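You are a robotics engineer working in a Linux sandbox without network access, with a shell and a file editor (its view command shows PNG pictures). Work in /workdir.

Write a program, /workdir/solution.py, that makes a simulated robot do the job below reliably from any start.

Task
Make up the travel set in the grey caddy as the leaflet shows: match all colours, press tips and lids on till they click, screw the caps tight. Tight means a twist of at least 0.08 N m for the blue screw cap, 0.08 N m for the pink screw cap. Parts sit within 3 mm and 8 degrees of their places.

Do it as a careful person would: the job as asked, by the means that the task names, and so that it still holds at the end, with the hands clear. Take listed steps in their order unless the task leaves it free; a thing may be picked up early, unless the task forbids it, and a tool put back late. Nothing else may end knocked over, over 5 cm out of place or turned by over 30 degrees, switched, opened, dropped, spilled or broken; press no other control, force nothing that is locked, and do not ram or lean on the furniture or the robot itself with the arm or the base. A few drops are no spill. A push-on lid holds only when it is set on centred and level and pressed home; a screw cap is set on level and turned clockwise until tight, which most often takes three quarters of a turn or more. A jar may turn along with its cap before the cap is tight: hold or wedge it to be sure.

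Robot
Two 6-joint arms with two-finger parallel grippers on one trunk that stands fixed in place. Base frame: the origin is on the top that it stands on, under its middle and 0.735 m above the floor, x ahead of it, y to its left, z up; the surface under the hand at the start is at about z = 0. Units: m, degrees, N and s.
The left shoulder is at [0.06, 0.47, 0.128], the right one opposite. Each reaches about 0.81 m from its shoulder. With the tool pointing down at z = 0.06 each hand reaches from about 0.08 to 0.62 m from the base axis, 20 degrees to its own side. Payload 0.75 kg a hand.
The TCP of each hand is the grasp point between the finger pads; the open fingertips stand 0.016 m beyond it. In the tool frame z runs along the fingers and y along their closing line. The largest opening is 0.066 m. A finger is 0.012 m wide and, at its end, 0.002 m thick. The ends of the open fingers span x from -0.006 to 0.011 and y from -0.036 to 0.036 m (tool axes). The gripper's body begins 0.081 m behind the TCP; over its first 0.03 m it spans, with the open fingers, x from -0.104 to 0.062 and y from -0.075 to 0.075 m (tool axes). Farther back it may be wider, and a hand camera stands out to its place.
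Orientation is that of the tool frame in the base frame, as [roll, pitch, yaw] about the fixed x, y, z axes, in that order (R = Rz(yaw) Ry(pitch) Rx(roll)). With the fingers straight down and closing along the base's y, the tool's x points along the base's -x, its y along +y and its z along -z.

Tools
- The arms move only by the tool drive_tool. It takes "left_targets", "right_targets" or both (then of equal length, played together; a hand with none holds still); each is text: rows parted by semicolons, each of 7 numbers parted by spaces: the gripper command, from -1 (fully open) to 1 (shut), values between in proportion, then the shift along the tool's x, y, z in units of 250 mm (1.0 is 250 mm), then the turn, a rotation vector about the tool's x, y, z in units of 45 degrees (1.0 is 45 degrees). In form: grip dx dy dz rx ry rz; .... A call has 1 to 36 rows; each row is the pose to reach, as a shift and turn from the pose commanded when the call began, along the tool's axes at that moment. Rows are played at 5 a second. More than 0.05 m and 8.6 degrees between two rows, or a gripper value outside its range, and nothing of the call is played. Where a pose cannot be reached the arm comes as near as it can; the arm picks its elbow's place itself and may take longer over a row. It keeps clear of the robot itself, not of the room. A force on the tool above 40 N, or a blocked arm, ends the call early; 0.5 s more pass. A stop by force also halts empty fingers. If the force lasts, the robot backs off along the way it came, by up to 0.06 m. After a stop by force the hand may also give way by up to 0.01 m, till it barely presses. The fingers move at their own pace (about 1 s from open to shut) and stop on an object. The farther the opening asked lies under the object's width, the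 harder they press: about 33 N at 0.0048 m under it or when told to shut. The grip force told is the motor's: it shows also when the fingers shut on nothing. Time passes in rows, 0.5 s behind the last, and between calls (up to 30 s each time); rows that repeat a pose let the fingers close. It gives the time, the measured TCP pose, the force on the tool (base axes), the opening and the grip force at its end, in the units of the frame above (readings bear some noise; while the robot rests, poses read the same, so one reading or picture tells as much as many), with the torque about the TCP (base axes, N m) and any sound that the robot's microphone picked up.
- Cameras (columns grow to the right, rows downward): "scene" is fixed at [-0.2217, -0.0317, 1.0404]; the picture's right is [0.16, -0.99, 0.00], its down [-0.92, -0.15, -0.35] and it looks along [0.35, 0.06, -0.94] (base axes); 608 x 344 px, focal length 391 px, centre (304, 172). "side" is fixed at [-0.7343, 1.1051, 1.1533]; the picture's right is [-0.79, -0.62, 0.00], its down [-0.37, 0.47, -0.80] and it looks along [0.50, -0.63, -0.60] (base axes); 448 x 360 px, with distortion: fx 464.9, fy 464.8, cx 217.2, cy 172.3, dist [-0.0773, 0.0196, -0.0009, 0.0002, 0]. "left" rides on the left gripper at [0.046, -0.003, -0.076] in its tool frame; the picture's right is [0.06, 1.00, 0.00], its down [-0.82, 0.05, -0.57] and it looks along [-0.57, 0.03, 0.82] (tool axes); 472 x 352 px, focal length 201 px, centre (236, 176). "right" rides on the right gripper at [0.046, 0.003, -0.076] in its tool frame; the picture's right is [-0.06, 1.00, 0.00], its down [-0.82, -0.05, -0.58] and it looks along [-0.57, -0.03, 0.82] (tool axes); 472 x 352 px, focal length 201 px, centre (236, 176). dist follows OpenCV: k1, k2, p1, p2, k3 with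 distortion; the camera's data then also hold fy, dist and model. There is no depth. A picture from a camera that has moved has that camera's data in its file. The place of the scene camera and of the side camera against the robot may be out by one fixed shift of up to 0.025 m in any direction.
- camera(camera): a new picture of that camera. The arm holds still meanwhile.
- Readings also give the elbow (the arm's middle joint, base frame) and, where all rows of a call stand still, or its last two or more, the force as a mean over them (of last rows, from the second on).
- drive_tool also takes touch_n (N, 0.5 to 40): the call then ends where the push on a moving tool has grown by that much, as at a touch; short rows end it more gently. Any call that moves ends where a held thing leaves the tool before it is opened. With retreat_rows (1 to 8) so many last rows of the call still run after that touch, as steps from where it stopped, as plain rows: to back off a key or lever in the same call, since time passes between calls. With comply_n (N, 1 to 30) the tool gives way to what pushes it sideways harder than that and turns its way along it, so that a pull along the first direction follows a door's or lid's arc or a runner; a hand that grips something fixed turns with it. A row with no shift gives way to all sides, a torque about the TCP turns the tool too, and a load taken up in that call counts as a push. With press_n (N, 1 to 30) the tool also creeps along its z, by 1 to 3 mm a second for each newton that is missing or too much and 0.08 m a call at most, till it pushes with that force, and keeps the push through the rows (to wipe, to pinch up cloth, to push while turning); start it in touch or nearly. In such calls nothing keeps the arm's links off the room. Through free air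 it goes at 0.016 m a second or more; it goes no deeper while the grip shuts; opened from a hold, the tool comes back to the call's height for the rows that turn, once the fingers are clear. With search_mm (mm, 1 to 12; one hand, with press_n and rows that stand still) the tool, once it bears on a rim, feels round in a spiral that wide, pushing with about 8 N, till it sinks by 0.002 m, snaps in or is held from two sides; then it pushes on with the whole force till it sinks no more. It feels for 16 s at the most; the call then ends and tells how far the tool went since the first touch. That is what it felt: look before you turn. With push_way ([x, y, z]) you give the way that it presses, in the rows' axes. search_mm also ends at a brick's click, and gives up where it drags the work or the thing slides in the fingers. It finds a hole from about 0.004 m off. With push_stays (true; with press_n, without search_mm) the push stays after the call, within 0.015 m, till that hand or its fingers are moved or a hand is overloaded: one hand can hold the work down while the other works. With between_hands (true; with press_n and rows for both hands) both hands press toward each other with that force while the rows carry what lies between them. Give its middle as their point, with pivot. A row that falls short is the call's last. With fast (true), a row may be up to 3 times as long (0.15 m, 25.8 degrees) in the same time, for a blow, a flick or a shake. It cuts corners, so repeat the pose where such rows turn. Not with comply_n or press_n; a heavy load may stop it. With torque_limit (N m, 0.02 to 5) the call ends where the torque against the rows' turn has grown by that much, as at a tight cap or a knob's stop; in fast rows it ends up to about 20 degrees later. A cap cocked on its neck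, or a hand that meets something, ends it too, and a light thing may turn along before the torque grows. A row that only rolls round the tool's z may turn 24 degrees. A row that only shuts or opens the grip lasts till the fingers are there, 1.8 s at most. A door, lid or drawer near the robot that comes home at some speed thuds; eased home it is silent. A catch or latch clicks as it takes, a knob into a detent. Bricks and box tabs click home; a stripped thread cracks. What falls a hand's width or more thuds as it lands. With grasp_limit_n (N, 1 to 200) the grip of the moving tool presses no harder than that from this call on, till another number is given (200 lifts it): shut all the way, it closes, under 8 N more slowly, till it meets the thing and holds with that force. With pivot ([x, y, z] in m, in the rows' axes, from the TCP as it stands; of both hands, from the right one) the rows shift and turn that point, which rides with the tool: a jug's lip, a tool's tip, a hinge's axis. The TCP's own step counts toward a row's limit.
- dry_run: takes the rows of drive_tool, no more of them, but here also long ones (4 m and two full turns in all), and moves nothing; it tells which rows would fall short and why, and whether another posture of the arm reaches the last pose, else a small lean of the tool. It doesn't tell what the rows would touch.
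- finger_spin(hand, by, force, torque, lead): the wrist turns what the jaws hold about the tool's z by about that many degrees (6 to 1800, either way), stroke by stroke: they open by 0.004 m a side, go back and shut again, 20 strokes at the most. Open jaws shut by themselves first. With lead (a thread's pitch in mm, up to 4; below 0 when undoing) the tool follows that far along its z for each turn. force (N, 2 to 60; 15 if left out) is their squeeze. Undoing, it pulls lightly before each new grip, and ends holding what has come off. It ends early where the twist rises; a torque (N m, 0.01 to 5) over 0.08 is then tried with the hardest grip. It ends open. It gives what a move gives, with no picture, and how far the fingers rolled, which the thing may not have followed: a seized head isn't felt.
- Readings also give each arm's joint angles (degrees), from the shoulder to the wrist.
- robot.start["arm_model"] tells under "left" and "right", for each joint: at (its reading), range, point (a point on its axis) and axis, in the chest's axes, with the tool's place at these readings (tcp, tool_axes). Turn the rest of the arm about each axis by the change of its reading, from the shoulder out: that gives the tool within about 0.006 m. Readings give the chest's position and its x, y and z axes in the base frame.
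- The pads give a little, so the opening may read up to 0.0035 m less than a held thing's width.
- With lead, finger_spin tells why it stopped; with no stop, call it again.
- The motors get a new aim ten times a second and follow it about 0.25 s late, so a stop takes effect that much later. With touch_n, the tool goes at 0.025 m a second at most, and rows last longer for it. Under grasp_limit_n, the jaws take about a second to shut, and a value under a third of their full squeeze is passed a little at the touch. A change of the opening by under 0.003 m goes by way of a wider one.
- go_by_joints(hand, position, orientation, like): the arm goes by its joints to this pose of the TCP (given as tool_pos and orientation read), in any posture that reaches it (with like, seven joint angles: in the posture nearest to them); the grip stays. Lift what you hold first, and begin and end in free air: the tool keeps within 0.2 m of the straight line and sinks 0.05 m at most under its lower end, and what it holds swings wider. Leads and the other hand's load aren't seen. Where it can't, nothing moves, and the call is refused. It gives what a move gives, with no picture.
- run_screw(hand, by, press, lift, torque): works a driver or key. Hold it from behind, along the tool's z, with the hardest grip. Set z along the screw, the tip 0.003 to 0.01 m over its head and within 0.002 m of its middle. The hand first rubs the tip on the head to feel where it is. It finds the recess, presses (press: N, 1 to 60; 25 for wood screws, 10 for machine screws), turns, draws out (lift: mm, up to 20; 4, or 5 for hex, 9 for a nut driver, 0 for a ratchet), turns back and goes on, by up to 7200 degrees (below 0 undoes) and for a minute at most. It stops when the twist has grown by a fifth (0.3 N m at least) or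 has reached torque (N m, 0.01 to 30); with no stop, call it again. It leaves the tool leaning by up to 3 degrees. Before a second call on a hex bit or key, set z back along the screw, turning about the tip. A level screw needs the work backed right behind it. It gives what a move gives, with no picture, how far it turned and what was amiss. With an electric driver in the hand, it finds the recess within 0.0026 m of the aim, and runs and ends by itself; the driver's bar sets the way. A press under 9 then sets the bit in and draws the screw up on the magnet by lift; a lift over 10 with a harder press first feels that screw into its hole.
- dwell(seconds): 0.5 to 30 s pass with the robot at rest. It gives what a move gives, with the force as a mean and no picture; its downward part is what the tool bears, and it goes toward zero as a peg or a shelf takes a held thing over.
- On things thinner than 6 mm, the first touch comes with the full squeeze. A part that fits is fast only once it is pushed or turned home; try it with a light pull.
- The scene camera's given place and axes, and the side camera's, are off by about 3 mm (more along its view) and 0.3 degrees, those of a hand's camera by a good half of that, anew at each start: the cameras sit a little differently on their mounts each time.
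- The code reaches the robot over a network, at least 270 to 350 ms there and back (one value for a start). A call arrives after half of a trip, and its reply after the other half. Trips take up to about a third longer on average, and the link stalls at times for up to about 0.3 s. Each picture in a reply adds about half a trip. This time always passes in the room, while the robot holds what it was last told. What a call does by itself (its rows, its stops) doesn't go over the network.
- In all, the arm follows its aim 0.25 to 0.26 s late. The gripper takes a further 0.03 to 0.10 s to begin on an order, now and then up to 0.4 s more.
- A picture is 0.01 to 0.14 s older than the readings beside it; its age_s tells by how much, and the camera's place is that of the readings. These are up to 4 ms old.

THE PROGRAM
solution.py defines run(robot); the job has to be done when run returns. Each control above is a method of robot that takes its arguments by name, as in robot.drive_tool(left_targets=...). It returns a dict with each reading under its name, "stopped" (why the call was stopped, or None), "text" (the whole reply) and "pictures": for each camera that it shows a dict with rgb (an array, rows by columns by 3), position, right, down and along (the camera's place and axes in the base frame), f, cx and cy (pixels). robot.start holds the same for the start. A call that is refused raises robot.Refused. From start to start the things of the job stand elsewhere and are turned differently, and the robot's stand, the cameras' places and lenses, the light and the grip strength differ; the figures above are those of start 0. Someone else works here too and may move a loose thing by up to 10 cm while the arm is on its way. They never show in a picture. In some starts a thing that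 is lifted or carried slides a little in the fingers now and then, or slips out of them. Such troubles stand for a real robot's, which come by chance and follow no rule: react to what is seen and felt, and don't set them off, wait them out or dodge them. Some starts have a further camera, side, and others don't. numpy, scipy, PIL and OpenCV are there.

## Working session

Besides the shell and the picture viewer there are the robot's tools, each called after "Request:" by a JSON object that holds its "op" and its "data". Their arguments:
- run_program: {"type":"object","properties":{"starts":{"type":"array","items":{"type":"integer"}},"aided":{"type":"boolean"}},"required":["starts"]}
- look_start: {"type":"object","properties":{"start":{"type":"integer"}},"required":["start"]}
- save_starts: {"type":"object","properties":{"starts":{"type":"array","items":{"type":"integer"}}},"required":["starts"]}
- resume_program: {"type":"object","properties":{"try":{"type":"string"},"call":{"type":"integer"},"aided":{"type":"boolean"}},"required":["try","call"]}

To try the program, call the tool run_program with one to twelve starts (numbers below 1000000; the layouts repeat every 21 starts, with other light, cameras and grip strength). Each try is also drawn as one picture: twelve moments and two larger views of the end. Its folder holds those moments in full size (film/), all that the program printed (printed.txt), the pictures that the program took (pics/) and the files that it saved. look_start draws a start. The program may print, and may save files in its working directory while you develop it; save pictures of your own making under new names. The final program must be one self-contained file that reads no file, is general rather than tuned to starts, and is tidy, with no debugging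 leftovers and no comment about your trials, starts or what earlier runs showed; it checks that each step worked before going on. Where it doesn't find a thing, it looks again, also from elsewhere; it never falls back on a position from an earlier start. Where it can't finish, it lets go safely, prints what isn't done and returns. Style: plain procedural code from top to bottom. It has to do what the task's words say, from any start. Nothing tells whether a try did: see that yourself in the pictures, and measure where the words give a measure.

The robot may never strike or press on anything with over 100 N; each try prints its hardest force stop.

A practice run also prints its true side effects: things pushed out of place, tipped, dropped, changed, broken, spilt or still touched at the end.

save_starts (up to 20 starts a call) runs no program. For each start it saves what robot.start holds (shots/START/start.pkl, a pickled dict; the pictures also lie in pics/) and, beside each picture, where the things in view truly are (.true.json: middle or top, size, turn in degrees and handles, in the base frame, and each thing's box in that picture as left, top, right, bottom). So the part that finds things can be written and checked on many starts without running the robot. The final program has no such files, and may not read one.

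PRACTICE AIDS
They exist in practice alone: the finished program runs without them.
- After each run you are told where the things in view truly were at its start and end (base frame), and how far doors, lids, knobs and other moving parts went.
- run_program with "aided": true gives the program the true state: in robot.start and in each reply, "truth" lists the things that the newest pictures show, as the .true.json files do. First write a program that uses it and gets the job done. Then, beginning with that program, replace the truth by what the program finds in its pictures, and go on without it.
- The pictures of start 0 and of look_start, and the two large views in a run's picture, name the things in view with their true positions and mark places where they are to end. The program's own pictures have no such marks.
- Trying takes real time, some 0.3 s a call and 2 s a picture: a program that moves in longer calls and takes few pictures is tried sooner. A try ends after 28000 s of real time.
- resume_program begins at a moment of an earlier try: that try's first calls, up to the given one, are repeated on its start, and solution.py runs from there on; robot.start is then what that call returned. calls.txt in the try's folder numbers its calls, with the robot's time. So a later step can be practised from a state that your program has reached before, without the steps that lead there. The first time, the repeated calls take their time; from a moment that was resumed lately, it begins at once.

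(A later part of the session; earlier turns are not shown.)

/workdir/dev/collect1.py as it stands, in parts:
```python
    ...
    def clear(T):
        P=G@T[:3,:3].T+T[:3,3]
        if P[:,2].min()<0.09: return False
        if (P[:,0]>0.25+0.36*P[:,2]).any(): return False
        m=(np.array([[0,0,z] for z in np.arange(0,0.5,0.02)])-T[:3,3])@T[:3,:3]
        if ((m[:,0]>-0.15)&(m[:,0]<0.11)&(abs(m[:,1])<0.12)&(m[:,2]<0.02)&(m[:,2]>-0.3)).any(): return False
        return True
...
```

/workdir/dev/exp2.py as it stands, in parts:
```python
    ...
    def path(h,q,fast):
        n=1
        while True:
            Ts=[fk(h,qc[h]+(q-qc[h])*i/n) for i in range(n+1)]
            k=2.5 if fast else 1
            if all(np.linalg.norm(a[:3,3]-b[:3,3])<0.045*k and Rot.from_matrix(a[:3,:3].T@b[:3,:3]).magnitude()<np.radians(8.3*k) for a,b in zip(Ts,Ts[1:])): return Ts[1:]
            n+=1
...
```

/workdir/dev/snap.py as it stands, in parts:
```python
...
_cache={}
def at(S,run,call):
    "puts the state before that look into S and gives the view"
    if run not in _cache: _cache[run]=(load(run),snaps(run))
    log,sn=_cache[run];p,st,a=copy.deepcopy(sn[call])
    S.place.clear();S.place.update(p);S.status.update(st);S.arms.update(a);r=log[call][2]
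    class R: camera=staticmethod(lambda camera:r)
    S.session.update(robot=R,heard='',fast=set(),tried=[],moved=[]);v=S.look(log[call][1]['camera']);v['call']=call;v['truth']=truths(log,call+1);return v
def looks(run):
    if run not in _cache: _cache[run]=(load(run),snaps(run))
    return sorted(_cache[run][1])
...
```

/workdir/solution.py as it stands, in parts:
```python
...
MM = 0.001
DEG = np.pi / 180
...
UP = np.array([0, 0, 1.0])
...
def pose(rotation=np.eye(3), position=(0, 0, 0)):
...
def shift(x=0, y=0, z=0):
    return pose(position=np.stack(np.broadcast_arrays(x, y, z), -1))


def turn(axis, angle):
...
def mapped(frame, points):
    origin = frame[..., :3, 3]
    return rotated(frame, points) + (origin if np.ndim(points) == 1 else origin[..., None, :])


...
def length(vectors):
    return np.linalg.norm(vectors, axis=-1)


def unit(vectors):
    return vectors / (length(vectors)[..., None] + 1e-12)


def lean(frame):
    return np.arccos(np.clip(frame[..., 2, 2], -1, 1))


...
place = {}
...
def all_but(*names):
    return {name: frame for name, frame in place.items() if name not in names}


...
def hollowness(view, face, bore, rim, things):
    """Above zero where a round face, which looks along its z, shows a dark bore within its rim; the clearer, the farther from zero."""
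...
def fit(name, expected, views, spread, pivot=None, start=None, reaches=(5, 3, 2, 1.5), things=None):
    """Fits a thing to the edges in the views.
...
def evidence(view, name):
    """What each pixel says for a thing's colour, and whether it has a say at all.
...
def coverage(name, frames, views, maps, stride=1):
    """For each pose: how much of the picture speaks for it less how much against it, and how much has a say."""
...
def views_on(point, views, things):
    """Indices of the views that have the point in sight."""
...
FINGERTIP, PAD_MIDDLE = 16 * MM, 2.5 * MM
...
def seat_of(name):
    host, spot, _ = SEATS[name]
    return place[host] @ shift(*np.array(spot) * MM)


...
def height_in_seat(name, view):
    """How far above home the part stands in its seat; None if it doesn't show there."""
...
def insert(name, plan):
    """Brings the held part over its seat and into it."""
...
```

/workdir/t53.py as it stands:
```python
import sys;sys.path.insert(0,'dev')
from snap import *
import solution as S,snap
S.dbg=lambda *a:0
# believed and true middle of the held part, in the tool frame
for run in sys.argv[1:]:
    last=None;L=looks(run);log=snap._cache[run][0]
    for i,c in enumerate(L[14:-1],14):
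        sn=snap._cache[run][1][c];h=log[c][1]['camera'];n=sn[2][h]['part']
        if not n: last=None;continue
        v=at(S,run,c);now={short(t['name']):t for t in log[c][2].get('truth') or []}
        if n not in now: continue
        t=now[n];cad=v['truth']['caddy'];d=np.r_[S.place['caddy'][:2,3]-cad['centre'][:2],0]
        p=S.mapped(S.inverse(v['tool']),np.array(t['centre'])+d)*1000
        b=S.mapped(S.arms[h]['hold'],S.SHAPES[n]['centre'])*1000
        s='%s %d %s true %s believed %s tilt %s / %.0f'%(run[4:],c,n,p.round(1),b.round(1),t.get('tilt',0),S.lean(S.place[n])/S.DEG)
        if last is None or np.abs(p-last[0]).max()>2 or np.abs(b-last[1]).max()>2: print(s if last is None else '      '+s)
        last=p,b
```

```bash
cd /workdir && cp -r src /tmp/src_bak5 && cat > t67.py <<'E'
import sys,re;sys.path.insert(0,'dev')
from snap import *
import solution as S,snap
from solution import *
S.dbg=lambda *a:0
np.set_printoptions(precision=1,suppress=True)
# 1-DOF slide test on the first two looks of each hold; the belief is raised by 0/3/6 mm
def trial(name,expected,view,way):
    pivot=pose(np.array([way,view['tool'][:3,Y],np.cross(way,view['tool'][:3,Y])]).T,mapped(view['tool'],[PAD_MIDDLE,0,0.011]))
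    best=fit(name,expected,[view],(0.3,0.3,0.3,0.1,0.2,0.3),pivot,reaches=(3,2,1.5))
    T=[fit(name,shift(*way*s*MM)@expected,[view],(2,0.3,0.3,0.1,0.2,0.3),pivot,reaches=(4,3,2,1.5)) for s in (3,6,9)]
    b=max(T,key=lambda t:t['count']*t['share'])
    return best,b,(b['pose']-expected)[:3,3]@way/MM
for run in sys.argv[1:]:
    L=looks(run);log=snap._cache[run][0];anchor=None;k=0
    for c in L[14:]:
        sn=snap._cache[run][1][c];h=log[c][1]['camera'];n=sn[2][h]['part']
        if not n: anchor=None;continue
        if anchor is None: anchor=sn[2][h]['anchor'];k=0
        k+=1
        if k>2: continue
        v=at(S,run,c);y=v['tool'][:3,Y];way=unit(-UP+y*(y@UP));out=''
        for s in (0,3,6):
            best,b,d=trial(n,shift(*-way*s*MM)@v['tool']@anchor,v,way)
            out+=' | %.2f %3.0f > %.2f %3.0f d %4.1f'%(best['share'],best['count'],b['share'],b['count'],d-s)
        print('%s %4d %d %-12s tz %4.0f'%(run[2:3]+run[-1],c,k,n,lean(v['tool']@turn(X,np.pi))/DEG),out)
E
export OMP_NUM_THREADS=1 OPENBLAS_NUM_THREADS=1; (python t67.py 019_start0 019_start3 020_start1 > /tmp/a.txt 2>&1 & python t67.py 020_start2 020_start5 020_start6 > /tmp/b.txt 2>&1; wait); cat /tmp/a.txt /tmp/b.txt | sort -k4,5 -s | awk '$3==2' | cut -c1-130
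```

```text
90  557 2 applicator   tz   21  | 0.83  91 > 0.79  86 d  0.7 | 0.57  61 > 0.79  86 d  0.7 | 0.39  42 > 0.79  86 d  0.7
90  604 2 applicator   tz   12  | 0.91  93 > 0.91  93 d  2.7 | 0.47  51 > 0.91  93 d  2.6 | 0.41  46 > 0.91  93 d  2.6
93  572 2 applicator   tz   12  | 0.81  84 > 0.81  85 d  0.4 | 0.48  51 > 0.81  85 d  0.4 | 0.33  37 > 0.81  84 d  0.2
01  538 2 applicator   tz    2  | 0.74  77 > 0.74  77 d  0.4 | 0.51  54 > 0.74  77 d  0.3 | 0.40  42 > 0.74  77 d  0.2
02  503 2 applicator   tz   24  | 0.71  75 > 0.68  71 d -0.4 | 0.42  45 > 0.71  75 d -0.6 | 0.37  39 > 0.71  75 d -0.6
05  889 2 applicator   tz   22  | 0.79  85 > 0.81  87 d  0.7 | 0.51  56 > 0.81  87 d  0.7 | 0.39  43 > 0.81  87 d  0.7
06  597 2 applicator   tz   12  | 0.85  91 > 0.85  91 d -0.3 | 0.83  90 > 0.85  91 d -0.4 | 0.32  37 > 0.85  91 d -0.4
90   62 2 blue bottle  tz    9  | 0.86 104 > 0.86 104 d -0.1 | 0.64  76 > 0.88 106 d -0.2 | 0.43  53 > 0.88 106 d -0.2
93   62 2 blue bottle  tz   19  | 0.62  75 > 0.86 105 d  3.4 | 0.40  49 > 0.86 105 d  3.4 | 0.35  42 > 0.86 105 d  3.4
01   62 2 blue bottle  tz    9  | 0.90 109 > 0.89 108 d -0.5 | 0.64  73 > 0.89 108 d -0.5 | 0.42  52 > 0.89 108 d -0.5
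02   62 2 blue bottle  tz    9  | 0.86 105 > 0.88 106 d -0.1 | 0.58  70 > 0.88 106 d -0.1 | 0.41  50 > 0.89 108 d -0.2
05   61 2 blue bottle  tz    8  | 0.94 113 > 0.93 112 d -0.2 | 0.51  62 > 0.93 112 d -0.3 | 0.41  50 > 0.93 112 d -0.3
06   62 2 blue bottle  tz   54  | 0.93  82 > 0.91  80 d  0.5 | 0.57  50 > 0.95  83 d  0.5 | 0.53  47 > 0.95  83 d  0.5
06  136 2 blue bottle  tz    6  | 0.82  91 > 0.82  91 d  0.0 | 0.83  92 > 0.82  91 d  0.0 | 0.34  38 > 0.82  91 d  0.0
06  157 2 blue bottle  tz   42  | 0.94  85 > 0.54  58 d  5.2 | 0.57  50 > 0.90  83 d -0.1 | 0.53  46 > 0.93  83 d -0.1
90  175 2 blue cap     tz    5  | 0.71  55 > 0.74  58 d  0.6 | 0.33  26 > 0.71  55 d  0.5 | 0.19  15 > 0.71  55 d  0.5
93  175 2 blue cap     tz   17  | 0.61  40 > 0.67  43 d  0.5 | 0.48  31 > 0.67  43 d  0.4 | 0.23  15 > 0.67  43 d  0.4
01  308 2 blue cap     tz    4  | 0.81  62 > 0.81  62 d  0.2 | 0.55  42 > 0.81  62 d  0.2 | 0.27  21 > 0.81  62 d  0.2
02  240 2 blue cap     tz    5  | 0.74  57 > 0.74  57 d -0.4 | 0.75  58 > 0.74  57 d -0.4 | 0.29  23 > 0.74  57 d -0.4
05  300 2 blue cap     tz   18  | 0.96  78 > 0.93  75 d  0.5 | 0.57  46 > 0.93  75 d  0.5 | 0.15  12 > 0.94  76 d  0.5
05  348 2 blue cap     tz   51  | 0.82  62 > 0.30  22 d  3.1 | 0.34  26 > 0.82  62 d -0.1 | 0.30  23 > 0.82  62 d -0.1
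05  504 2 blue cap     tz   52  | 0.61  43 > 0.50  34 d  3.9 | 0.62  44 > 0.65  46 d -1.0 | 0.39  28 > 0.65  46 d -1.0
05  565 2 blue cap     tz   74  | 0.76  54 > 0.76  54 d  0.5 | 0.22  20 > 0.76  54 d  0.5 | 0.17  18 > 0.76  54 d  0.5
05  588 2 blue cap     tz   75  | 0.80  64 > 0.80  64 d  0.6 | 0.35  28 > 0.80  64 d  0.6 | 0.30  24 > 0.80  64 d  0.6
05  635 2 blue cap     tz   78  | 0.74  52 > 0.74  52 d -0.0 | 0.24  21 > 0.74  52 d -0.0 | 0.17  18 > 0.74  52 d -0.0
05  659 2 blue cap     tz   76  | 0.89  72 > 0.89  72 d  0.5 | 0.37  30 > 0.89  72 d  0.5 | 0.26  21 > 0.89  72 d  0.5
90  124 2 blue tip     tz   13  | 0.51  23 > 0.52  24 d  0.7 | 0.49  23 > 0.52  24 d  0.7 | 0.17   8 > 0.52  24 d  0.7
93  121 2 blue tip     tz   24  | 0.78  42 > 0.76  41 d  0.5 | 0.28  16 > 0.76  41 d  0.5 | 0.25  14 > 0.76  41 d  0.5
01  123 2 blue tip     tz   13  | 0.60  28 > 0.60  28 d  1.6 | 0.49  23 > 0.60  28 d  0.3 | 0.27  13 > 0.60  28 d  0.3
02  119 2 blue tip     tz   13  | 0.63  29 > 0.72  32 d  1.6 | 0.24  11 > 0.72  33 d  1.5 | 0.27  13 > 0.72  33 d  1.5
05  196 2 blue tip     tz   74  | 0.57  37 > 0.59  39 d  1.1 | 0.20  12 > 0.63  42 d  0.9 | 0.19  11 > 0.63  42 d  0.9
05  219 2 blue tip     tz    4  | 0.19  10 > 0.17   9 d  0.1 | 0.27  15 > 0.28  15 d -3.6 | 0.34  19 > 0.30  17 d -4.5
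05  241 2 blue tip     tz   74  | 0.68  44 > 0.72  47 d  0.7 | 0.18  11 > 0.72  47 d  0.7 | 0.25  14 > 0.72  47 d  0.7
05  267 2 blue tip     tz   62  | 0.60  33 > 0.63  33 d  1.5 | 0.23  13 > 0.63  33 d  1.5 | 0.10   6 > 0.63  33 d  1.5
05  320 2 blue tip     tz   74  | 0.28  17 > 0.55  36 d  2.6 | 0.16  10 > 0.55  36 d  2.6 | 0.20  12 > 0.55  36 d  2.6
06  196 2 blue tip     tz   13  | 0.46  22 > 0.52  26 d -0.7 | 0.64  30 > 0.52  26 d -0.7 | 0.18   9 > 0.52  26 d -0.7
90  369 2 case         tz   16  | 0.49 105 > 0.56 122 d -2.0 | 0.53 112 > 0.56 122 d -2.0 | 0.13  27 > 0.55 118 d -2.1
93  367 2 case         tz    7  | 0.71  94 > 0.71  94 d  0.5 | 0.52  70 > 0.71  94 d  0.5 | 0.19  24 > 0.71  94 d  0.5
01  398 2 case         tz    7  | 0.32  46 > 0.32  46 d -1.0 | 0.53  78 > 0.55  81 d -3.9 | 0.42  60 > 0.55  81 d -3.9
02  358 2 case         tz    7  | 0.59 152 > 0.60 156 d  0.1 | 0.49 126 > 0.60 156 d  0.1 | 0.12  30 > 0.60 156 d  0.1
02  382 2 case         tz    7  | 0.73 101 > 0.76 104 d  1.0 | 0.62  83 > 0.75 104 d  0.4 | 0.35  46 > 0.74 102 d  0.2
05  745 2 case         tz   24  | 0.55 123 > 0.59 132 d  2.3 | 0.47 104 > 0.59 132 d  2.3 | 0.22  50 > 0.59 132 d  2.3
05  777 2 case         tz   16  | 0.68 116 > 0.71 121 d  0.2 | 0.57 100 > 0.71 121 d  0.2 | 0.32  58 > 0.70 119 d  0.0
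06  452 2 case         tz    5  | 0.84 211 > 0.84 211 d -0.1 | 0.78 195 > 0.84 211 d -0.1 | 0.36  88 > 0.84 211 d -0.1
90  396 2 green lid    tz    6  | 0.90  53 > 0.90  53 d  0.1 | 0.58  34 > 0.90  53 d -0.0 | 0.27  16 > 0.90  53 d -0.0
93  395 2 green lid    tz    7  | 0.83  48 > 0.83  49 d -0.4 | 0.70  41 > 0.83  49 d -0.4 | 0.20  12 > 0.83  49 d -0.4
01  428 2 green lid    tz    6  | 0.91  54 > 0.91  54 d -0.2 | 0.73  43 > 0.91  54 d -0.3 | 0.23  14 > 0.91  54 d -0.3
02  409 2 green lid    tz    8  | 0.81  48 > 0.89  52 d  0.2 | 0.50  30 > 0.89  52 d  0.2 | 0.35  21 > 0.81  48 d  0.1
05  802 2 green lid    tz    7  | 0.95  56 > 0.97  58 d  0.1 | 0.72  43 > 0.97  58 d  0.1 | 0.27  16 > 0.95  56 d -0.1
06  478 2 green lid    tz    7  | 0.93  55 > 0.93  55 d  0.1 | 0.63  37 > 0.93  55 d  0.1 | 0.37  22 > 0.93  55 d -0.0
90  455 2 mirror       tz   14  | 0.87  87 > 0.86  84 d  3.0 | 0.76  76 > 0.87  87 d -0.0 | 0.64  65 > 0.87  87 d -0.0
90  498 2 mirror       tz   11  | 0.45  45 > 0.40  32 d  9.0 | 0.42  42 > 0.39  33 d -0.0 | 0.44  44 > 0.48  48 d -3.0
93  451 2 mirror       tz   16  | 0.82  77 > 0.84  78 d  3.0 | 0.80  77 > 0.84  78 d  3.0 | 0.73  61 > 0.84  78 d  3.0
93  538 2 mirror       tz   12  | 0.80  79 > 0.81  78 d  3.0 | 0.69  63 > 0.81  78 d  3.0 | 0.52  48 > 0.81  78 d  3.0
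01  505 2 mirror       tz   13  | 0.57  58 > 0.67  66 d  6.0 | 0.48  48 > 0.67  66 d  6.0 | 0.48  49 > 0.58  58 d  3.0
02  471 2 mirror       tz   14  | 0.64  59 > 0.89  89 d  6.0 | 0.79  81 > 0.89  89 d  6.0 | 0.34  33 > 0.87  88 d  3.0
05  858 2 mirror       tz   14  | 0.68  69 > 0.77  77 d  3.0 | 0.65  67 > 0.77  77 d  3.0 | 0.64  67 > 0.77  77 d  3.0
06  563 2 mirror       tz   13  | 0.57  57 > 0.69  66 d  9.0 | 0.57  57 > 0.66  64 d  6.0 | 0.48  49 > 0.59  59 d -0.0
90   91 2 pink bottle  tz    9  | 0.80  98 > 0.80  98 d -0.2 | 0.56  70 > 0.80  98 d -0.2 | 0.46  57 > 0.80  98 d -0.2
93   89 2 pink bottle  tz    9  | 0.84 101 > 0.84 101 d  0.2 | 0.51  61 > 0.84 101 d  0.2 | 0.35  42 > 0.84 101 d  0.2
01   93 2 pink bottle  tz    9  | 0.83  94 > 0.84  96 d -0.3 | 0.51  58 > 0.84  96 d -0.3 | 0.40  45 > 0.84  96 d -0.3
02   90 2 pink bottle  tz    8  | 0.87  98 > 0.55  67 d  2.9 | 0.43  53 > 0.85  97 d -0.3 | 0.37  47 > 0.85  97 d -0.3
05   89 2 pink bottle  tz   19  | 0.86  93 > 0.86  93 d  0.2 | 0.68  74 > 0.86  93 d  0.1 | 0.21  22 > 0.86  93 d  0.1
06   85 2 pink bottle  tz    7  | 0.84 101 > 0.84 101 d -0.1 | 0.61  74 > 0.84 101 d -0.1 | 0.21  26 > 0.84 101 d -0.1
06  106 2 pink bottle  tz   42  | 0.96  84 > 0.63  62 d  2.2 | 0.55  48 > 0.93  82 d -0.4 | 0.51  45 > 0.93  82 d -0.4
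90  258 2 pink cap     tz    4  | 0.71  54 > 0.73  56 d -0.4 | 0.57  44 > 0.73  56 d -0.5 | 0.33  26 > 0.73  56 d -0.6
93  268 2 pink cap     tz    5  | 0.69  52 > 0.69  52 d  0.1 | 0.52  39 > 0.69  52 d  0.0 | 0.29  23 > 0.69  52 d -0.0
01  629 2 pink cap     tz    5  | 0.82  63 > 0.86  65 d  0.4 | 0.52  40 > 0.86  65 d  0.4 | 0.28  22 > 0.86  65 d  0.4
05  416 2 pink cap     tz    5  | 0.83  63 > 0.83  63 d -0.3 | 0.71  54 > 0.81  61 d -0.3 | 0.35  27 > 0.81  61 d -0.4
06  329 2 pink cap     tz   16  | 0.68  43 > 0.69  44 d  0.4 | 0.52  33 > 0.69  44 d  0.4 | 0.28  18 > 0.69  44 d  0.4
90  150 2 pink tip     tz   13  | 0.44  20 > 0.42  19 d  2.2 | 0.25  12 > 0.42  19 d  1.6 | 0.15   7 > 0.45  21 d  0.6
93  149 2 pink tip     tz   13  | 0.70  31 > 0.67  30 d  0.7 | 0.58  26 > 0.69  32 d  0.5 | 0.08   4 > 0.73  32 d  0.3
01  169 2 pink tip     tz   44  | 0.56  22 > 0.56  22 d -0.1 | 0.56  23 > 0.56  22 d -0.5 | 0.24  11 > 0.56  22 d -0.9
01  585 2 pink tip     tz    4  | 0.61  38 > 0.68  42 d  1.1 | 0.45  28 > 0.68  42 d  0.8 | 0.17  11 > 0.68  42 d  0.8
01  605 2 pink tip     tz   62  | 0.68  48 > 0.68  48 d  0.4 | 0.07   5 > 0.68  48 d  0.4 | 0.07   4 > 0.68  48 d  0.4
05  133 2 pink tip     tz   13  | 0.38  16 > 0.39  17 d  1.5 | 0.23  10 > 0.39  17 d  0.8 | 0.10   5 > 0.39  17 d  0.8
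06  225 2 pink tip     tz   13  | 0.44  22 > 0.47  22 d  0.2 | 0.06   3 > 0.47  22 d  0.0 | 0.12   6 > 0.47  22 d -0.2
90  422 2 white lid    tz    7  | 0.32  25 > 0.50  39 d  1.7 | 0.33  26 > 0.50  39 d  1.7 | 0.24  19 > 0.50  39 d  1.7
93  421 2 white lid    tz   12  | 0.62  30 > 0.59  28 d  0.6 | 0.31  15 > 0.62  30 d  0.3 | 0.22  10 > 0.62  30 d  0.3
01  474 2 white lid    tz   30  | 0.81  39 > 0.87  42 d  0.8 | 0.75  36 > 0.87  42 d  0.8 | 0.47  22 > 0.84  40 d  0.5
02  439 2 white lid    tz    7  | 0.32  25 > 0.39  31 d  1.2 | 0.45  35 > 0.56  44 d -1.3 | 0.22  18 > 0.56  44 d -1.3
05  828 2 white lid    tz    7  | 0.58  45 > 0.54  42 d  2.8 | 0.54  43 > 0.58  45 d -1.0 | 0.30  24 > 0.66  51 d -1.7
06  527 2 white lid    tz   18  | 0.67  54 > 0.69  56 d  0.5 | 0.26  21 > 0.69  56 d  0.4 | 0.22  18 > 0.69  56 d  0.4
```

```bash
cd /workdir && export OMP_NUM_THREADS=1 OPENBLAS_NUM_THREADS=1; python t53.py 019_start3 | head -8; sed -n 13,32p runs/019_start3/dbg.txt | cut -c1-170; cat /tmp/a.txt /tmp/b.txt | sort -k4,5 -s | awk '$3==1' | cut -c1-62 | awk '$9<0.6 || $10<0.6' | head -40
```

```text
start3 60 blue bottle true [ 5.5 -0.6 13.7] believed [ 5.   0.  13.5] tilt 0 / 1
      start3 65 blue bottle true [ 7.3  0.  15.2] believed [ 6.6 -0.  16.1] tilt 9 / 9
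start3 87 pink bottle true [ 3.9 -0.1 12.2] believed [ 2.8  0.  12.6] tilt 0 / 0
      start3 89 pink bottle true [ 1.5  0.6 12.7] believed [ 3.  -0.1 12.6] tilt 9 / 9
      start3 92 pink bottle true [ 3.5  0.1 15.1] believed [ 2.8 -0.1 12.7] tilt 8 / 9
start3 119 blue tip true [ 0.1  0.2 16.6] believed [ 3.   0.  14.6] tilt 0 / 0
      start3 121 blue tip true [ 2.9  0.1 15.4] believed [ 3.3 -0.1 14.6] tilt 13 / 13
start3 147 pink tip true [ 6.   1.  16.6] believed [ 4.5 -0.  14.9] tilt 0 / 0
[48 72]      cand pink bottle [ 48.91 249.67  20.04] 81.89 9 gain 685.56 0.10 edges 95.07 0.23
[48 72]      cand pink bottle [196.34 136.57  41.19] 0.08 10 gain 6855.25 0.91 edges 425.07 0.86
[48 72]      cand pink bottle [ 52.36 235.78  25.92] 74.61 9 gain 722.47 0.11 edges 89.13 0.21
[48 72] found pink bottle loose (array([196.3400837 , 136.56781951,  41.18615648]), np.float64(0.07821600678785129), np.float64(0.8582753839036734), np.float64(0.91078560
[48 72]      cand blue cap [ 77.17 338.16  17.29] 0.16 8 gain 3533.27 0.77 edges 220.39 1.00
[48 72]      cand blue cap [ 77.13 338.2   17.21] 179.81 8 gain 2996.87 0.80 edges 245.87 0.79
[48 72]      cand blue cap [ 77.12 339.99  16.36] 121.50 8 gain 3209.79 0.69 edges 120.40 0.49
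[48 72]      cand blue cap [ 76.85 340.17  15.21] 56.34 8 gain 2942.74 0.67 edges 137.87 0.50
[48 72]      cand blue cap [ 77.17 338.18  17.24] 179.81 8 gain 3020.43 0.80 edges 244.57 0.79
[48 72]      cand blue cap [ 77.16 338.16  17.28] 0.16 8 gain 3538.24 0.77 edges 220.40 1.00
[48 72]      cand blue cap [ 77.15 338.18  17.26] 0.19 8 gain 3561.01 0.78 edges 219.80 0.99
[48 72]      cand blue cap [ 77.17 338.17  17.25] 179.81 8 gain 2996.41 0.80 edges 242.86 0.78
[48 72]      cand blue cap [ 77.16 338.16  17.27] 179.80 8 gain 3002.15 0.80 edges 241.79 0.78
[48 72]      cand blue cap [ 77.18 338.16  17.3 ] 0.16 8 gain 3568.19 0.77 edges 221.14 0.99
[48 72] found blue cap loose (array([ 77.1768582 , 338.16240483,  17.29521509]), np.float64(0.16326699876505193), np.float64(0.9920723111634522), np.float64(0.77327153207
[48 72]      cand pink cap [ 52.09 243.59  24.33] 0.06 9 gain 3594.04 0.87 edges 248.35 1.00
[48 72]      cand pink cap [ 52.08 243.58  24.4 ] 179.95 9 gain 2865.34 0.85 edges 263.33 0.75
[48 72]      cand pink cap [ 52.05 243.59  24.38] 179.94 9 gain 2849.1 0.84 edges 263.28 0.75
[48 72]      cand pink cap [ 52.06 243.57  24.32] 0.07 9 gain 3601.17 0.87 edges 246.32 0.99
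[48 72]      cand pink cap [ 50.83 249.94  21.07] 130.01 9 gain 2908.54 0.72 edges 121.46 0.45
90  122 1 blue tip     tz    0  | 0.54  25 > 0.49  22 d  1.1 |
05  217 1 blue tip     tz    4  | 0.17   9 > 0.16   9 d -0.4 |
05  318 1 blue tip     tz   20  | 0.30  18 > 0.52  33 d  5.0 |
06  194 1 blue tip     tz    0  | 0.58  28 > 0.64  31 d -0.5 |
90  148 1 pink tip     tz    0  | 0.43  20 > 0.45  20 d  2.1 |
01  167 1 pink tip     tz   24  | 0.36  14 > 0.71  25 d 10.3 |
01  583 1 pink tip     tz    4  | 0.36  22 > 0.40  25 d  1.1 |
05  131 1 pink tip     tz    3  | 0.57  25 > 0.50  21 d  0.6 |
01  472 1 white lid    tz   24  | 0.47  22 > 0.78  38 d  3.6 |
05  826 1 white lid    tz    1  | 0.56  44 > 0.56  44 d  0.1 |
06  525 1 white lid    tz   12  | 0.41  33 > 0.50  40 d  1.7 |
```

```bash
cd /workdir && cat > t68.py <<'E'
import sys,re;sys.path.insert(0,'dev')
from snap import *
import snap,numpy as np
import solution as S
# push in free air at looks with a part held
R=[]
for run in sys.argv[1:]:
    L=looks(run)
    for c in L[14:]:
        p,st,a=snap._cache[run][1][c];h=snap._cache[run][0][c][1]['camera']
        if a[h]['part']: R.append((a[h]['push'],run,c,a[h]['part']))
x=np.array([r[0] for r in R]);print(len(x),np.percentile(x,[0,5,25,50,75,90,95,100]).round(1));print(sorted(R)[-22:])
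E
python t68.py 019_start0 019_start3 020_start1 020_start2 020_start5 020_start6; sed -n 343,375p runs/020_start5/dbg.txt | cut -c1-150
```

```text
271 [-3.  -2.4 -1.6 -0.7  0.9  1.7  3.  18. ]
[(1.8, '020_start5', 504, 'blue cap'), (1.8, '020_start6', 227, 'pink tip'), (1.9, '019_start0', 372, 'case'), (1.9, '019_start3', 151, 'pink tip'), (1.9, '020_start2', 442, 'white lid'), (2.0, '019_start0', 560, 'applicator'), (2.1, '020_start6', 530, 'white lid'), (2.5, '019_start0', 178, 'blue cap'), (3.6, '020_start5', 607, 'blue cap'), (4.5, '019_start3', 92, 'pink bottle'), (6.6, '020_start5', 515, 'blue cap'), (8.8, '020_start5', 352, 'blue cap'), (9.1, '020_start5', 600, 'blue cap'), (9.3, '020_start5', 508, 'blue cap'), (9.7, '020_start5', 593, 'blue cap'), (9.8, '020_start5', 360, 'blue cap'), (13.3, '020_start5', 381, 'blue cap'), (14.2, '020_start5', 537, 'blue cap'), (16.3, '020_start5', 523, 'blue cap'), (17.8, '020_start5', 374, 'blue cap'), (17.9, '020_start5', 530, 'blue cap'), (18.0, '020_start5', 367, 'blue cap')]
[335 526] PLAN blue cap cost=2.35 hand=left slant=0.84 spin=0.00 opening=0.04 release=0.03 turn=3.93 (0 19 4 23) from [320.0 320.0 9.9] 89.81
[337 531]   review blue cap 0.99 50.53 [-0.7 -0.6 -0.8]
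[339 534]   loose blue cap 1.00 69.73 [-0.0 -0.0 0.7 -0.2 0.2 -0.3] tilt 89.98
[341 536]   loose blue cap 1.00 144.32 [0.0 0.1 0.1 0.0 -0.0 -0.1] tilt 89.94
[342 538]     trim [-0.0 -0.5 0.6] [-0.2 -0.0 0.0]
[343 538]   loose blue cap 0.99 219.49 [0.1 0.1 0.1 0.0 -0.0 -0.0] tilt 89.92
[344 540]   gripped 21.20
[344 540]   hold [1.0 -0.0 -1.4 0.2 -0.0 0.1]
[346 542]   held blue cap 0.97 73.39 [0.1 0.2 -0.0 0.0 -0.1 -0.1]
[348 546]   held blue cap 0.82 61.79 [-0.0 0.1 -0.1 0.0 -0.1 -0.0]
[348 546]   caddy False 0.80 158.61 [0.6 0.2 -0.5 0.1 0.1 -0.3]
[348 546]   host blue bottle 0.73 12.00 [0.0 0.0 -0.0 -0.1 -0.1 -0.0]
[348 546]   way [-0.2 1.0 0.0] [0.2 -1.0 -0.0]
[348 546]     trim [0.5 -1.5 -15.8] [0.0 0.2 -0.4]
[349 548]     trim [-1.6 -0.8 2.1] [-0.3 0.4 -0.1]
[350 549]     trim [-0.2 -0.3 1.0] [0.0 0.1 0.2]
[352 551]   held blue cap 0.70 52.78 [-0.1 0.1 -0.0 0.0 -0.1 -0.0]
[352 551]   caddy False 0.81 196.81 [-0.1 0.4 -0.3 0.2 0.1 -0.0]
[352 551]   host blue bottle 0.73 34.50 [-0.0 -0.1 0.0 1.0 0.6 0.0]
[352 551]     trim [0.3 2.6 -10.1] [2.3 0.8 -0.3]
[353 553]     trim [-0.3 4.4 -10.1] [1.1 -0.3 -0.2]
[353 553]   hover [-3.2 0.8 15.0 0.6 6.0 0.3]
[354 554]   dip [-3.6 0.2 14.7 -0.1 7.1 -0.1] 25.30
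[355 556]   slide [-6.1 1.3 15.0 -0.3 7.2 -0.3] 21.70
[356 558]   straight [-5.8 0.5 14.9 -0.1 2.3 0.4] 21.40
[357 560]   sink [-6.9 1.4 14.9 -0.0 3.0 0.2] 27.20
[360 563]   held blue cap 0.74 55.77 [-0.1 0.1 -0.0 0.0 -0.1 -0.0]
[360 563]   caddy False 0.83 199.37 [0.0 0.1 -0.5 0.2 0.0 0.0]
[360 563]   host blue bottle 0.90 39.00 [0.2 0.1 -0.0 -0.0 0.9 -0.0]
[360 563]     trim [-0.1 3.7 -9.9] [0.0 0.8 -0.3]
[360 563]   hover [-2.4 0.8 14.9 -0.8 5.2 0.3]
[361 565]   dip [-3.8 0.9 14.8 -0.2 7.0 -0.4] 23.80
[362 567]   slide [-6.3 0.9 15.2 -0.0 7.2 -0.2] 22.40
```

```bash
cd /workdir && for r in 019_start0 019_start3 020_start1 020_start2 020_start5 020_start6; do echo $r; grep -B3 "caddy does not show" runs/$r/dbg.txt | grep "caddy\|held" | cut -c1-120; done; grep -h "  caddy False" runs/020_start*/dbg.txt | awk '{print $5,$6}' | sort -n | awk '$1<0.6' | tr '\n' ';'
```

```text
019_start0
019_start3
020_start1
020_start2
[356 557]   held case 0.68 173.72 [0.3 -0.1 0.1 0.1 0.1 -1.3]
[358 562]   held case 0.71 181.08 [0.2 -0.0 -0.1 -0.0 0.0 -1.2]
[358 562]   caddy False 0.52 92.92 [0.7 0.5 -0.0 -0.1 0.3 -0.1]
[358 562] TROUBLE case the caddy does not show
020_start5
[194 310]   held blue tip 0.75 50.31 [1.1 0.2 0.0 -0.0 0.1 0.1]
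[196 314]   held blue tip 0.59 39.04 [0.8 0.1 0.0 -0.0 -0.0 0.1]
[196 314]   caddy False 0.89 37.08 [-1.3 1.8 -0.4 0.2 0.2 0.4]
[196 314] TROUBLE blue tip the caddy does not show
[239 385]   held blue tip 0.77 50.79 [0.9 0.1 0.0 -0.0 0.2 -0.0]
[241 389]   held blue tip 0.68 44.41 [0.6 0.0 0.0 0.0 -0.0 0.0]
[241 389]   caddy False 0.93 38.81 [-1.4 1.2 -0.5 0.1 0.2 0.4]
[241 389] TROUBLE blue tip the caddy does not show
[563 875]   held blue cap 0.81 58.12 [0.4 0.1 0.1 0.0 -0.0 -0.1]
[565 880]   held blue cap 0.76 54.08 [0.5 -0.2 0.1 0.0 -0.1 -0.2]
[565 880]   caddy False 1.00 8.64 [0.1 0.3 -0.1 0.0 -0.0 0.1]
[565 880] TROUBLE blue cap the caddy does not show
[635 982]   held blue cap 0.58 51.53 [0.1 0.1 -0.1 0.0 -0.1 -0.2]
[635 982]   caddy False 0.00 0.00 [0.0 0.0 0.0 0.0 0.0 0.0]
[635 982] TROUBLE blue cap the caddy does not show
020_start6
[60 100]   held blue bottle 0.98 86.05 [0.2 -0.3 0.0 -0.0 -0.0 -0.0]
[62 104]   held blue bottle 0.91 80.16 [0.2 -0.1 0.2 0.0 -0.1 -0.1]
[62 104]   caddy False 0.00 0.00 [0.0 0.0 0.0 0.0 0.0 0.0]
[62 104] TROUBLE blue bottle the caddy does not show
0.00 0.00;0.00 0.00;0.00 0.00;0.00 0.00;0.52 92.92;0.57 168.87;0.57 84.92;
```

```bash
cd /workdir && cat t61.py && python t61.py caddy 020_start5:196 020_start5:565 020_start5:320 020_start5:323 020_start5:635 020_start5:267
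```

```text
import sys;sys.path.insert(0,'dev')
from snap import *
import solution as S
from solution import *
S.dbg=lambda *a:0
# t61.py name run:call ... : whole pictures with the believed edges of name
name=sys.argv[1];ims=[]
for a in sys.argv[2:]:
    run,c=a.split(':');v=at(S,run,int(c));im=np.ascontiguousarray(v["raw"][...,::-1].copy())
    if name!='-':
        for p in edges_in_view(name,place[name],v,all_but(name))[1]: cv2.circle(im,(int(round(p[0])),int(round(p[1]))),1,(255,0,0),-1)
    cv2.putText(im,a[-10:],(4,16),0,0.5,(0,255,255),2);ims.append(im)
sheet(ims,3)
```

View /workdir/v/a.png

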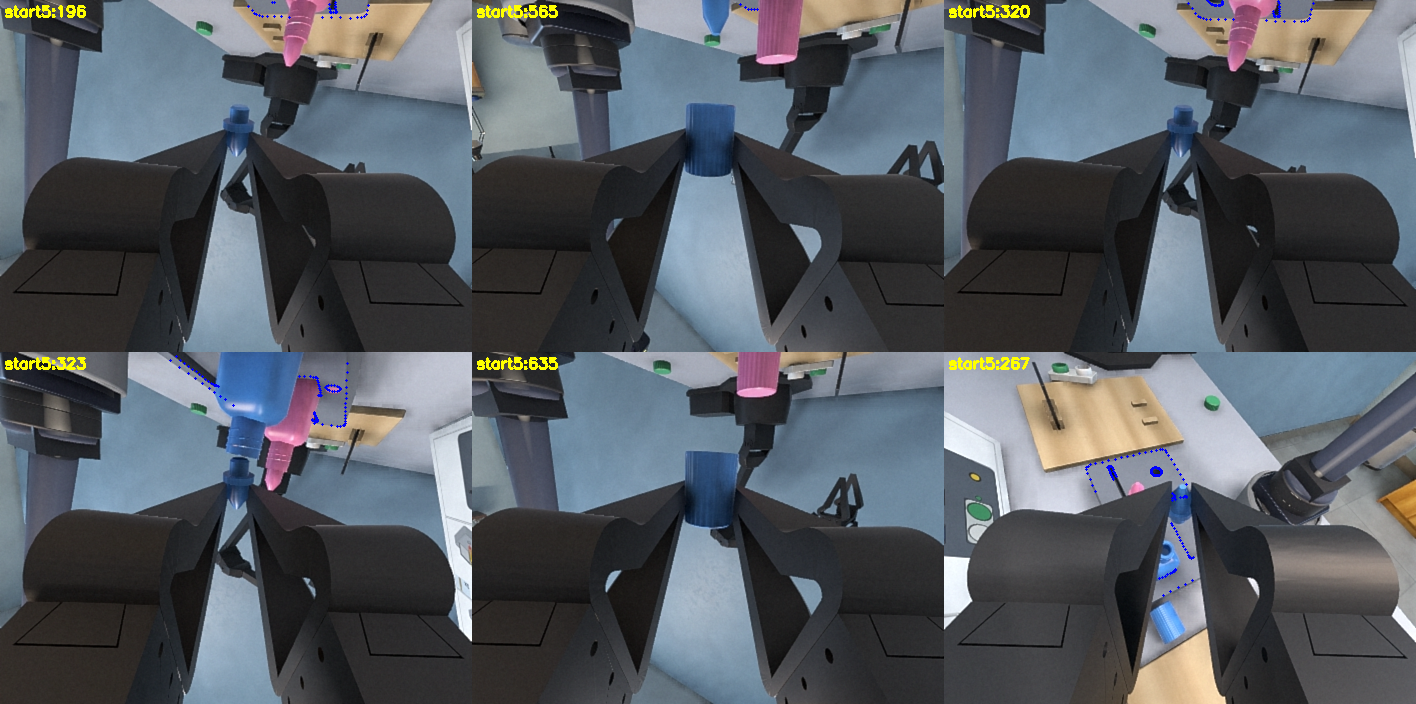

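```bash
cd /workdir && cat > t69.py <<'E'
import sys,re;sys.path.insert(0,'dev')
from snap import *
import solution as S,snap
from solution import *
last=[]
S.dbg=lambda *a: last.append(a)
rows=[]
for run in sys.argv[1:]:
    L=looks(run)
    for c in L[14:]:
        p,st,a=snap._cache[run][1][c];h=snap._cache[run][0][c][1]['camera']
        if a[h]['part']: continue
        for col in('blue','pink'):
            n=col+' tip'
            if st[col+' bottle']!='done' or st[col+' cap'] in('started','done'): continue
            v=at(S,run,c);t=v['truth'].get(n)
            seat=seat_of(n)
            if not views_on(seat[:3,3]+0.02*UP,[v],all_but(n,'table')) or length(v['camera'][:3,3]-seat[:3,3])>0.25: continue
            there=t['foot_top_z'][0]>0.06
            last.clear();hgt=height_in_seat(n,v)
            if hgt is None and not there: continue
            f=place[n] if hgt is not None else seat_of(n)
            g,ar=coverage(n,f,[v],[evidence(v,n)]);last.clear();hollowness(v,seat_of(n)@shift(z=7*MM),4.6,7.8,all_but(n))
            rows.append('%s %s %4d %s h %s gain %6.1f area %6.1f  hollow %s'%('IN ' if there else 'OUT',run[2:3]+run[-1],c,n,None if hgt is None else round(hgt/MM,1),g,ar,np.round(last[0][1:],2) if last else ''))
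print('\n'.join(sorted(rows)))
E
export OMP_NUM_THREADS=1 OPENBLAS_NUM_THREADS=1; (python t69.py 019_start0 019_start3 020_start1 > /tmp/a.txt 2>&1 & python t69.py 020_start2 020_start5 020_start6 > /tmp/b.txt 2>&1; wait); cat /tmp/a.txt /tmp/b.txt | sort | cut -c1-110 | awk '{k=$1; n[k]++; if (k=="OUT" || n[k]%2==0) print}' | head -110
```

```text
IN  01  180 blue tip h None gain    0.0 area    0.0  hollow 
IN  01  183 blue tip h None gain    0.0 area    0.0  hollow [  0.84   0.97 201.69]
IN  01  186 blue tip h 1.1 gain   16.7 area   26.6  hollow [  0.96   0.67 193.85]
IN  01  189 blue tip h 1.3 gain    0.0 area    0.0  hollow [  1.08   0.67 167.85]
IN  01  192 blue tip h 2.8 gain   19.8 area   27.1  hollow [  1.03   0.57 190.77]
IN  01  199 pink tip h -1.2 gain   74.9 area   75.7  hollow [  0.75   0.54 232.47]
IN  01  202 pink tip h None gain    0.0 area    0.0  hollow [  0.94   0.95 151.13]
IN  01  204 pink tip h None gain    0.0 area    0.0  hollow [  0.96   0.95 148.54]
IN  01  207 pink tip h None gain    0.0 area    0.0  hollow [  0.96   0.92 200.  ]
IN  01  210 pink tip h None gain    7.4 area   54.8  hollow [  0.88   0.53 213.87]
IN  01  220 blue tip h 0.1 gain   40.9 area   42.6  hollow [  1.09   0.57 229.52]
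IN  01  223 blue tip h None gain   -1.8 area    8.8  hollow [  0.9    0.86 161.67]
IN  01  225 blue tip h None gain   -0.9 area    9.3  hollow [  0.87   0.86 162.03]
IN  01  228 blue tip h 2.8 gain   -7.9 area   11.8  hollow [  0.99   0.89 208.  ]
IN  01  231 blue tip h 2.6 gain   90.0 area  109.6  hollow [  1.01   0.64 177.49]
IN  01  234 blue tip h 0.6 gain   68.4 area   70.6  hollow [  0.97   0.63 176.46]
IN  01  237 blue tip h None gain    0.0 area    0.0  hollow 
IN  01  239 blue tip h None gain    0.3 area    0.9  hollow 
IN  01  241 blue tip h 0.7 gain   -0.2 area    2.3  hollow 
IN  01  244 blue tip h None gain    0.0 area    0.0  hollow [  0.85   0.98 197.06]
IN  01  247 blue tip h 0.3 gain   23.9 area   55.7  hollow [  1.02   0.58 195.83]
IN  01  250 blue tip h 1.1 gain    0.0 area    0.0  hollow [  1.02   0.68 166.08]
IN  01  253 blue tip h 2.7 gain   17.7 area   26.8  hollow [  1.04   0.56 190.57]
IN  01  260 pink tip h -1.0 gain   72.3 area   77.0  hollow [  0.75   0.53 234.5 ]
IN  01  263 pink tip h None gain    0.0 area    0.0  hollow [  1.     0.94 148.58]
IN  01  265 pink tip h -0.9 gain    0.0 area    0.0  hollow [  1.03   0.94 147.85]
IN  01  267 pink tip h None gain   -1.5 area    1.9  hollow [  0.87   0.92 128.14]
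IN  01  272 pink tip h None gain  -12.9 area   16.1  hollow [  0.83   0.9  111.6 ]
IN  01  278 pink tip h -0.1 gain    0.0 area    0.0  hollow [  1.01   0.92 201.56]
IN  01  280 pink tip h None gain    0.0 area    0.0  hollow [  0.99   0.95 149.55]
IN  01  282 pink tip h 0.1 gain    0.0 area    0.0  hollow [  1.05   0.95 148.4 ]
IN  01  284 pink tip h -0.3 gain    1.0 area    1.0  hollow [  0.94   0.93 125.89]
IN  01  289 pink tip h None gain   15.3 area   16.3  hollow [  0.98   0.9  111.79]
IN  01  296 blue tip h None gain    0.0 area    0.0  hollow 
IN  01  303 blue tip h None gain    0.0 area    0.0  hollow 
IN  02  134 blue tip h 0.5 gain    0.0 area    0.0  hollow [  0.99   0.95 141.11]
IN  02  138 blue tip h None gain    0.0 area    0.0  hollow 
IN  02  145 blue tip h 0.9 gain    3.8 area    3.9  hollow [  1.08   0.91 155.99]
IN  02  150 blue tip h 2.3 gain    0.1 area    2.6  hollow [  0.9    0.94 150.75]
IN  02  154 blue tip h 1.8 gain   56.8 area   60.9  hollow [  0.91   0.88 114.74]
IN  02  163 blue tip h 1.7 gain  148.7 area  149.9  hollow [  0.93   0.75 179.25]
IN  02  167 blue tip h 2.7 gain   -5.4 area   22.7  hollow [  0.91   0.89 154.02]
IN  02  172 blue tip h 0.7 gain   29.5 area   49.6  hollow [  0.93   0.83 121.38]
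IN  02  181 blue tip h 2.0 gain   11.1 area   27.7  hollow [  0.83   0.83 165.36]
IN  02  185 blue tip h 0.5 gain   36.4 area   50.8  hollow [  0.85   0.76 149.67]
IN  02  193 blue tip h 0.9 gain    3.1 area   14.3  hollow [  0.82   0.82 219.78]
IN  02  199 blue tip h None gain    0.0 area    0.0  hollow [  0.92   1.   140.83]
IN  02  203 blue tip h None gain    0.0 area    0.0  hollow [  0.94   1.   116.42]
IN  02  212 blue tip h None gain    0.0 area    0.0  hollow [  0.95   0.99 185.  ]
IN  02  217 blue tip h None gain    6.9 area    7.1  hollow 
IN  02  223 blue tip h 0.7 gain   10.2 area   19.8  hollow 
IN  05  165 pink tip h None gain    0.0 area    0.0  hollow [  1.     1.   140.62]
IN  05  169 pink tip h None gain    0.0 area    0.0  hollow [  1.22   1.   114.74]
IN  05  179 pink tip h None gain    0.0 area    0.0  hollow [  1.     0.99 181.06]
IN  05  185 pink tip h None gain    0.0 area    0.0  hollow 
IN  05  284 pink tip h 1.7 gain   34.0 area   36.1  hollow [  0.99   0.76 227.63]
IN  05  291 pink tip h 0.8 gain   46.7 area   65.6  hollow 
IN  05  295 pink tip h 1.1 gain  105.4 area  266.9  hollow 
IN  05  335 pink tip h None gain   99.4 area  248.4  hollow 
IN  05  433 blue tip h -0.0 gain   13.1 area   22.8  hollow [  0.79   0.8  174.16]
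IN  05  437 blue tip h 1.0 gain   36.7 area   51.8  hollow [  0.88   0.76 150.51]
IN  05  491 blue tip h 0.7 gain   -0.8 area    3.0  hollow [  0.9    0.92 144.85]
IN  06  244 pink tip h 0.9 gain   35.7 area   36.6  hollow [  0.95   0.85 176.78]
IN  06  248 pink tip h 0.2 gain    0.0 area    0.0  hollow [  1.     0.93 144.5 ]
IN  06  253 pink tip h 0.9 gain   90.5 area   90.9  hollow [  0.97   0.87 109.43]
IN  06  261 pink tip h 1.0 gain   22.9 area   22.9  hollow [  0.96   0.87 150.4 ]
IN  06  265 pink tip h 1.3 gain    1.0 area    1.0  hollow 
IN  06  273 pink tip h 0.2 gain    1.4 area    1.4  hollow [  1.01   0.89 202.31]
IN  06  277 pink tip h 0.7 gain   28.2 area   28.9  hollow [  1.01   0.8  165.27]
IN  06  284 pink tip h 1.2 gain   69.6 area   82.0  hollow [  0.96   0.7  136.55]
IN  06  292 pink tip h 2.7 gain    0.0 area    0.0  hollow [  1.02   0.97 137.58]
IN  06  296 pink tip h 1.5 gain    1.3 area    2.7  hollow [  1.07   0.96 116.66]
IN  06  304 pink tip h 1.3 gain    0.4 area    0.8  hollow [  0.94   0.94 187.7 ]
IN  06  308 pink tip h None gain    0.0 area    0.0  hollow 
IN  06  313 pink tip h None gain    0.0 area    0.0  hollow 
IN  90  139 blue tip h None gain    0.0 area    0.0  hollow 
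IN  90  162 pink tip h 2.9 gain    4.0 area    5.0  hollow [  0.86   0.95 140.22]
IN  90  164 pink tip h 1.3 gain   69.2 area   74.1  hollow [  0.94   0.66 178.63]
IN  90  166 pink tip h 3.0 gain  155.4 area  222.0  hollow [  1.09   0.45 150.59]
IN  90  168 pink tip h 2.9 gain  184.9 area  286.7  hollow [  1.06   0.31 141.55]
IN  90  189 pink tip h None gain    0.0 area    0.0  hollow [  0.87   1.   138.34]
IN  90  193 pink tip h None gain    0.0 area    0.0  hollow [  0.9    0.99 114.04]
IN  90  242 pink tip h None gain    0.0 area    0.0  hollow 
IN  93  162 blue tip h 1.2 gain   16.6 area   19.2  hollow [  1.05   0.88 156.89]
IN  93  191 pink tip h 1.2 gain    8.9 area    9.6  hollow [  0.67   0.87 172.57]
IN  93  196 pink tip h 2.5 gain   -0.0 area    0.7  hollow [  1.     0.95 145.11]
IN  93  202 pink tip h 1.1 gain   39.1 area   40.7  hollow [  1.03   0.91 110.17]
OUT 01  138 pink tip h -0.4 gain  -13.3 area   16.6  hollow [  0.45   0.8  179.11]
OUT 01  321 pink tip h -0.6 gain    0.0 area    0.0  hollow [  0.53   0.94 148.79]
OUT 01  414 pink tip h -1.9 gain   -2.9 area    3.7  hollow [ 0.3   0.93 97.23]
OUT 01  417 pink tip h -0.8 gain  -39.6 area   49.5  hollow [  0.31   0.81 156.14]
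OUT 01  442 pink tip h 0.8 gain   -8.8 area   10.9  hollow 
OUT 01  488 pink tip h -0.7 gain   -1.3 area    1.6  hollow 
OUT 01  556 pink tip h 0.4 gain    0.0 area    0.0  hollow [  0.52   0.92 199.5 ]
OUT 02  105 blue tip h 1.4 gain    0.0 area    0.0  hollow 
OUT 02  108 pink tip h -0.9 gain  -20.5 area   25.6  hollow [  0.35   0.73 164.59]
OUT 02  110 pink tip h -0.2 gain -118.7 area  153.6  hollow [  0.28   0.53 131.65]
OUT 02  112 pink tip h -0.4 gain -247.2 area  308.9  hollow [  0.68   0.38 118.59]
OUT 02  138 pink tip h -1.2 gain -115.8 area  144.8  hollow [  0.37   0.48 142.69]
OUT 02  145 pink tip h -0.9 gain  -16.7 area   20.9  hollow [  0.38   0.79 181.81]
OUT 02  148 pink tip h 0.5 gain    0.0 area    0.0  hollow [  0.45   0.94 151.29]
OUT 02  150 pink tip h 1.4 gain    0.0 area    0.0  hollow [  0.42   0.95 148.5 ]
OUT 02  152 pink tip h -0.0 gain   -0.2 area    0.2  hollow [  0.39   0.92 129.09]
OUT 02  154 pink tip h -0.3 gain  -10.1 area   12.6  hollow [  0.4    0.9  111.95]
OUT 02  163 pink tip h -1.5 gain  -56.7 area   70.9  hollow [  0.36   0.62 213.84]
OUT 02  165 pink tip h 0.4 gain    0.0 area    0.0  hollow [  0.32   0.95 149.06]
OUT 02  167 pink tip h -0.5 gain    0.0 area    0.0  hollow [  0.32   0.94 145.75]
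OUT 02  178 pink tip h 0.0 gain    0.0 area    0.0  hollow [  0.32   0.92 201.64]
OUT 02  181 pink tip h 0.9 gain    0.0 area    0.0  hollow [  0.5    0.96 142.8 ]
OUT 02  183 pink tip h 1.1 gain    0.0 area    0.0  hollow [  0.44   0.96 143.41]
```

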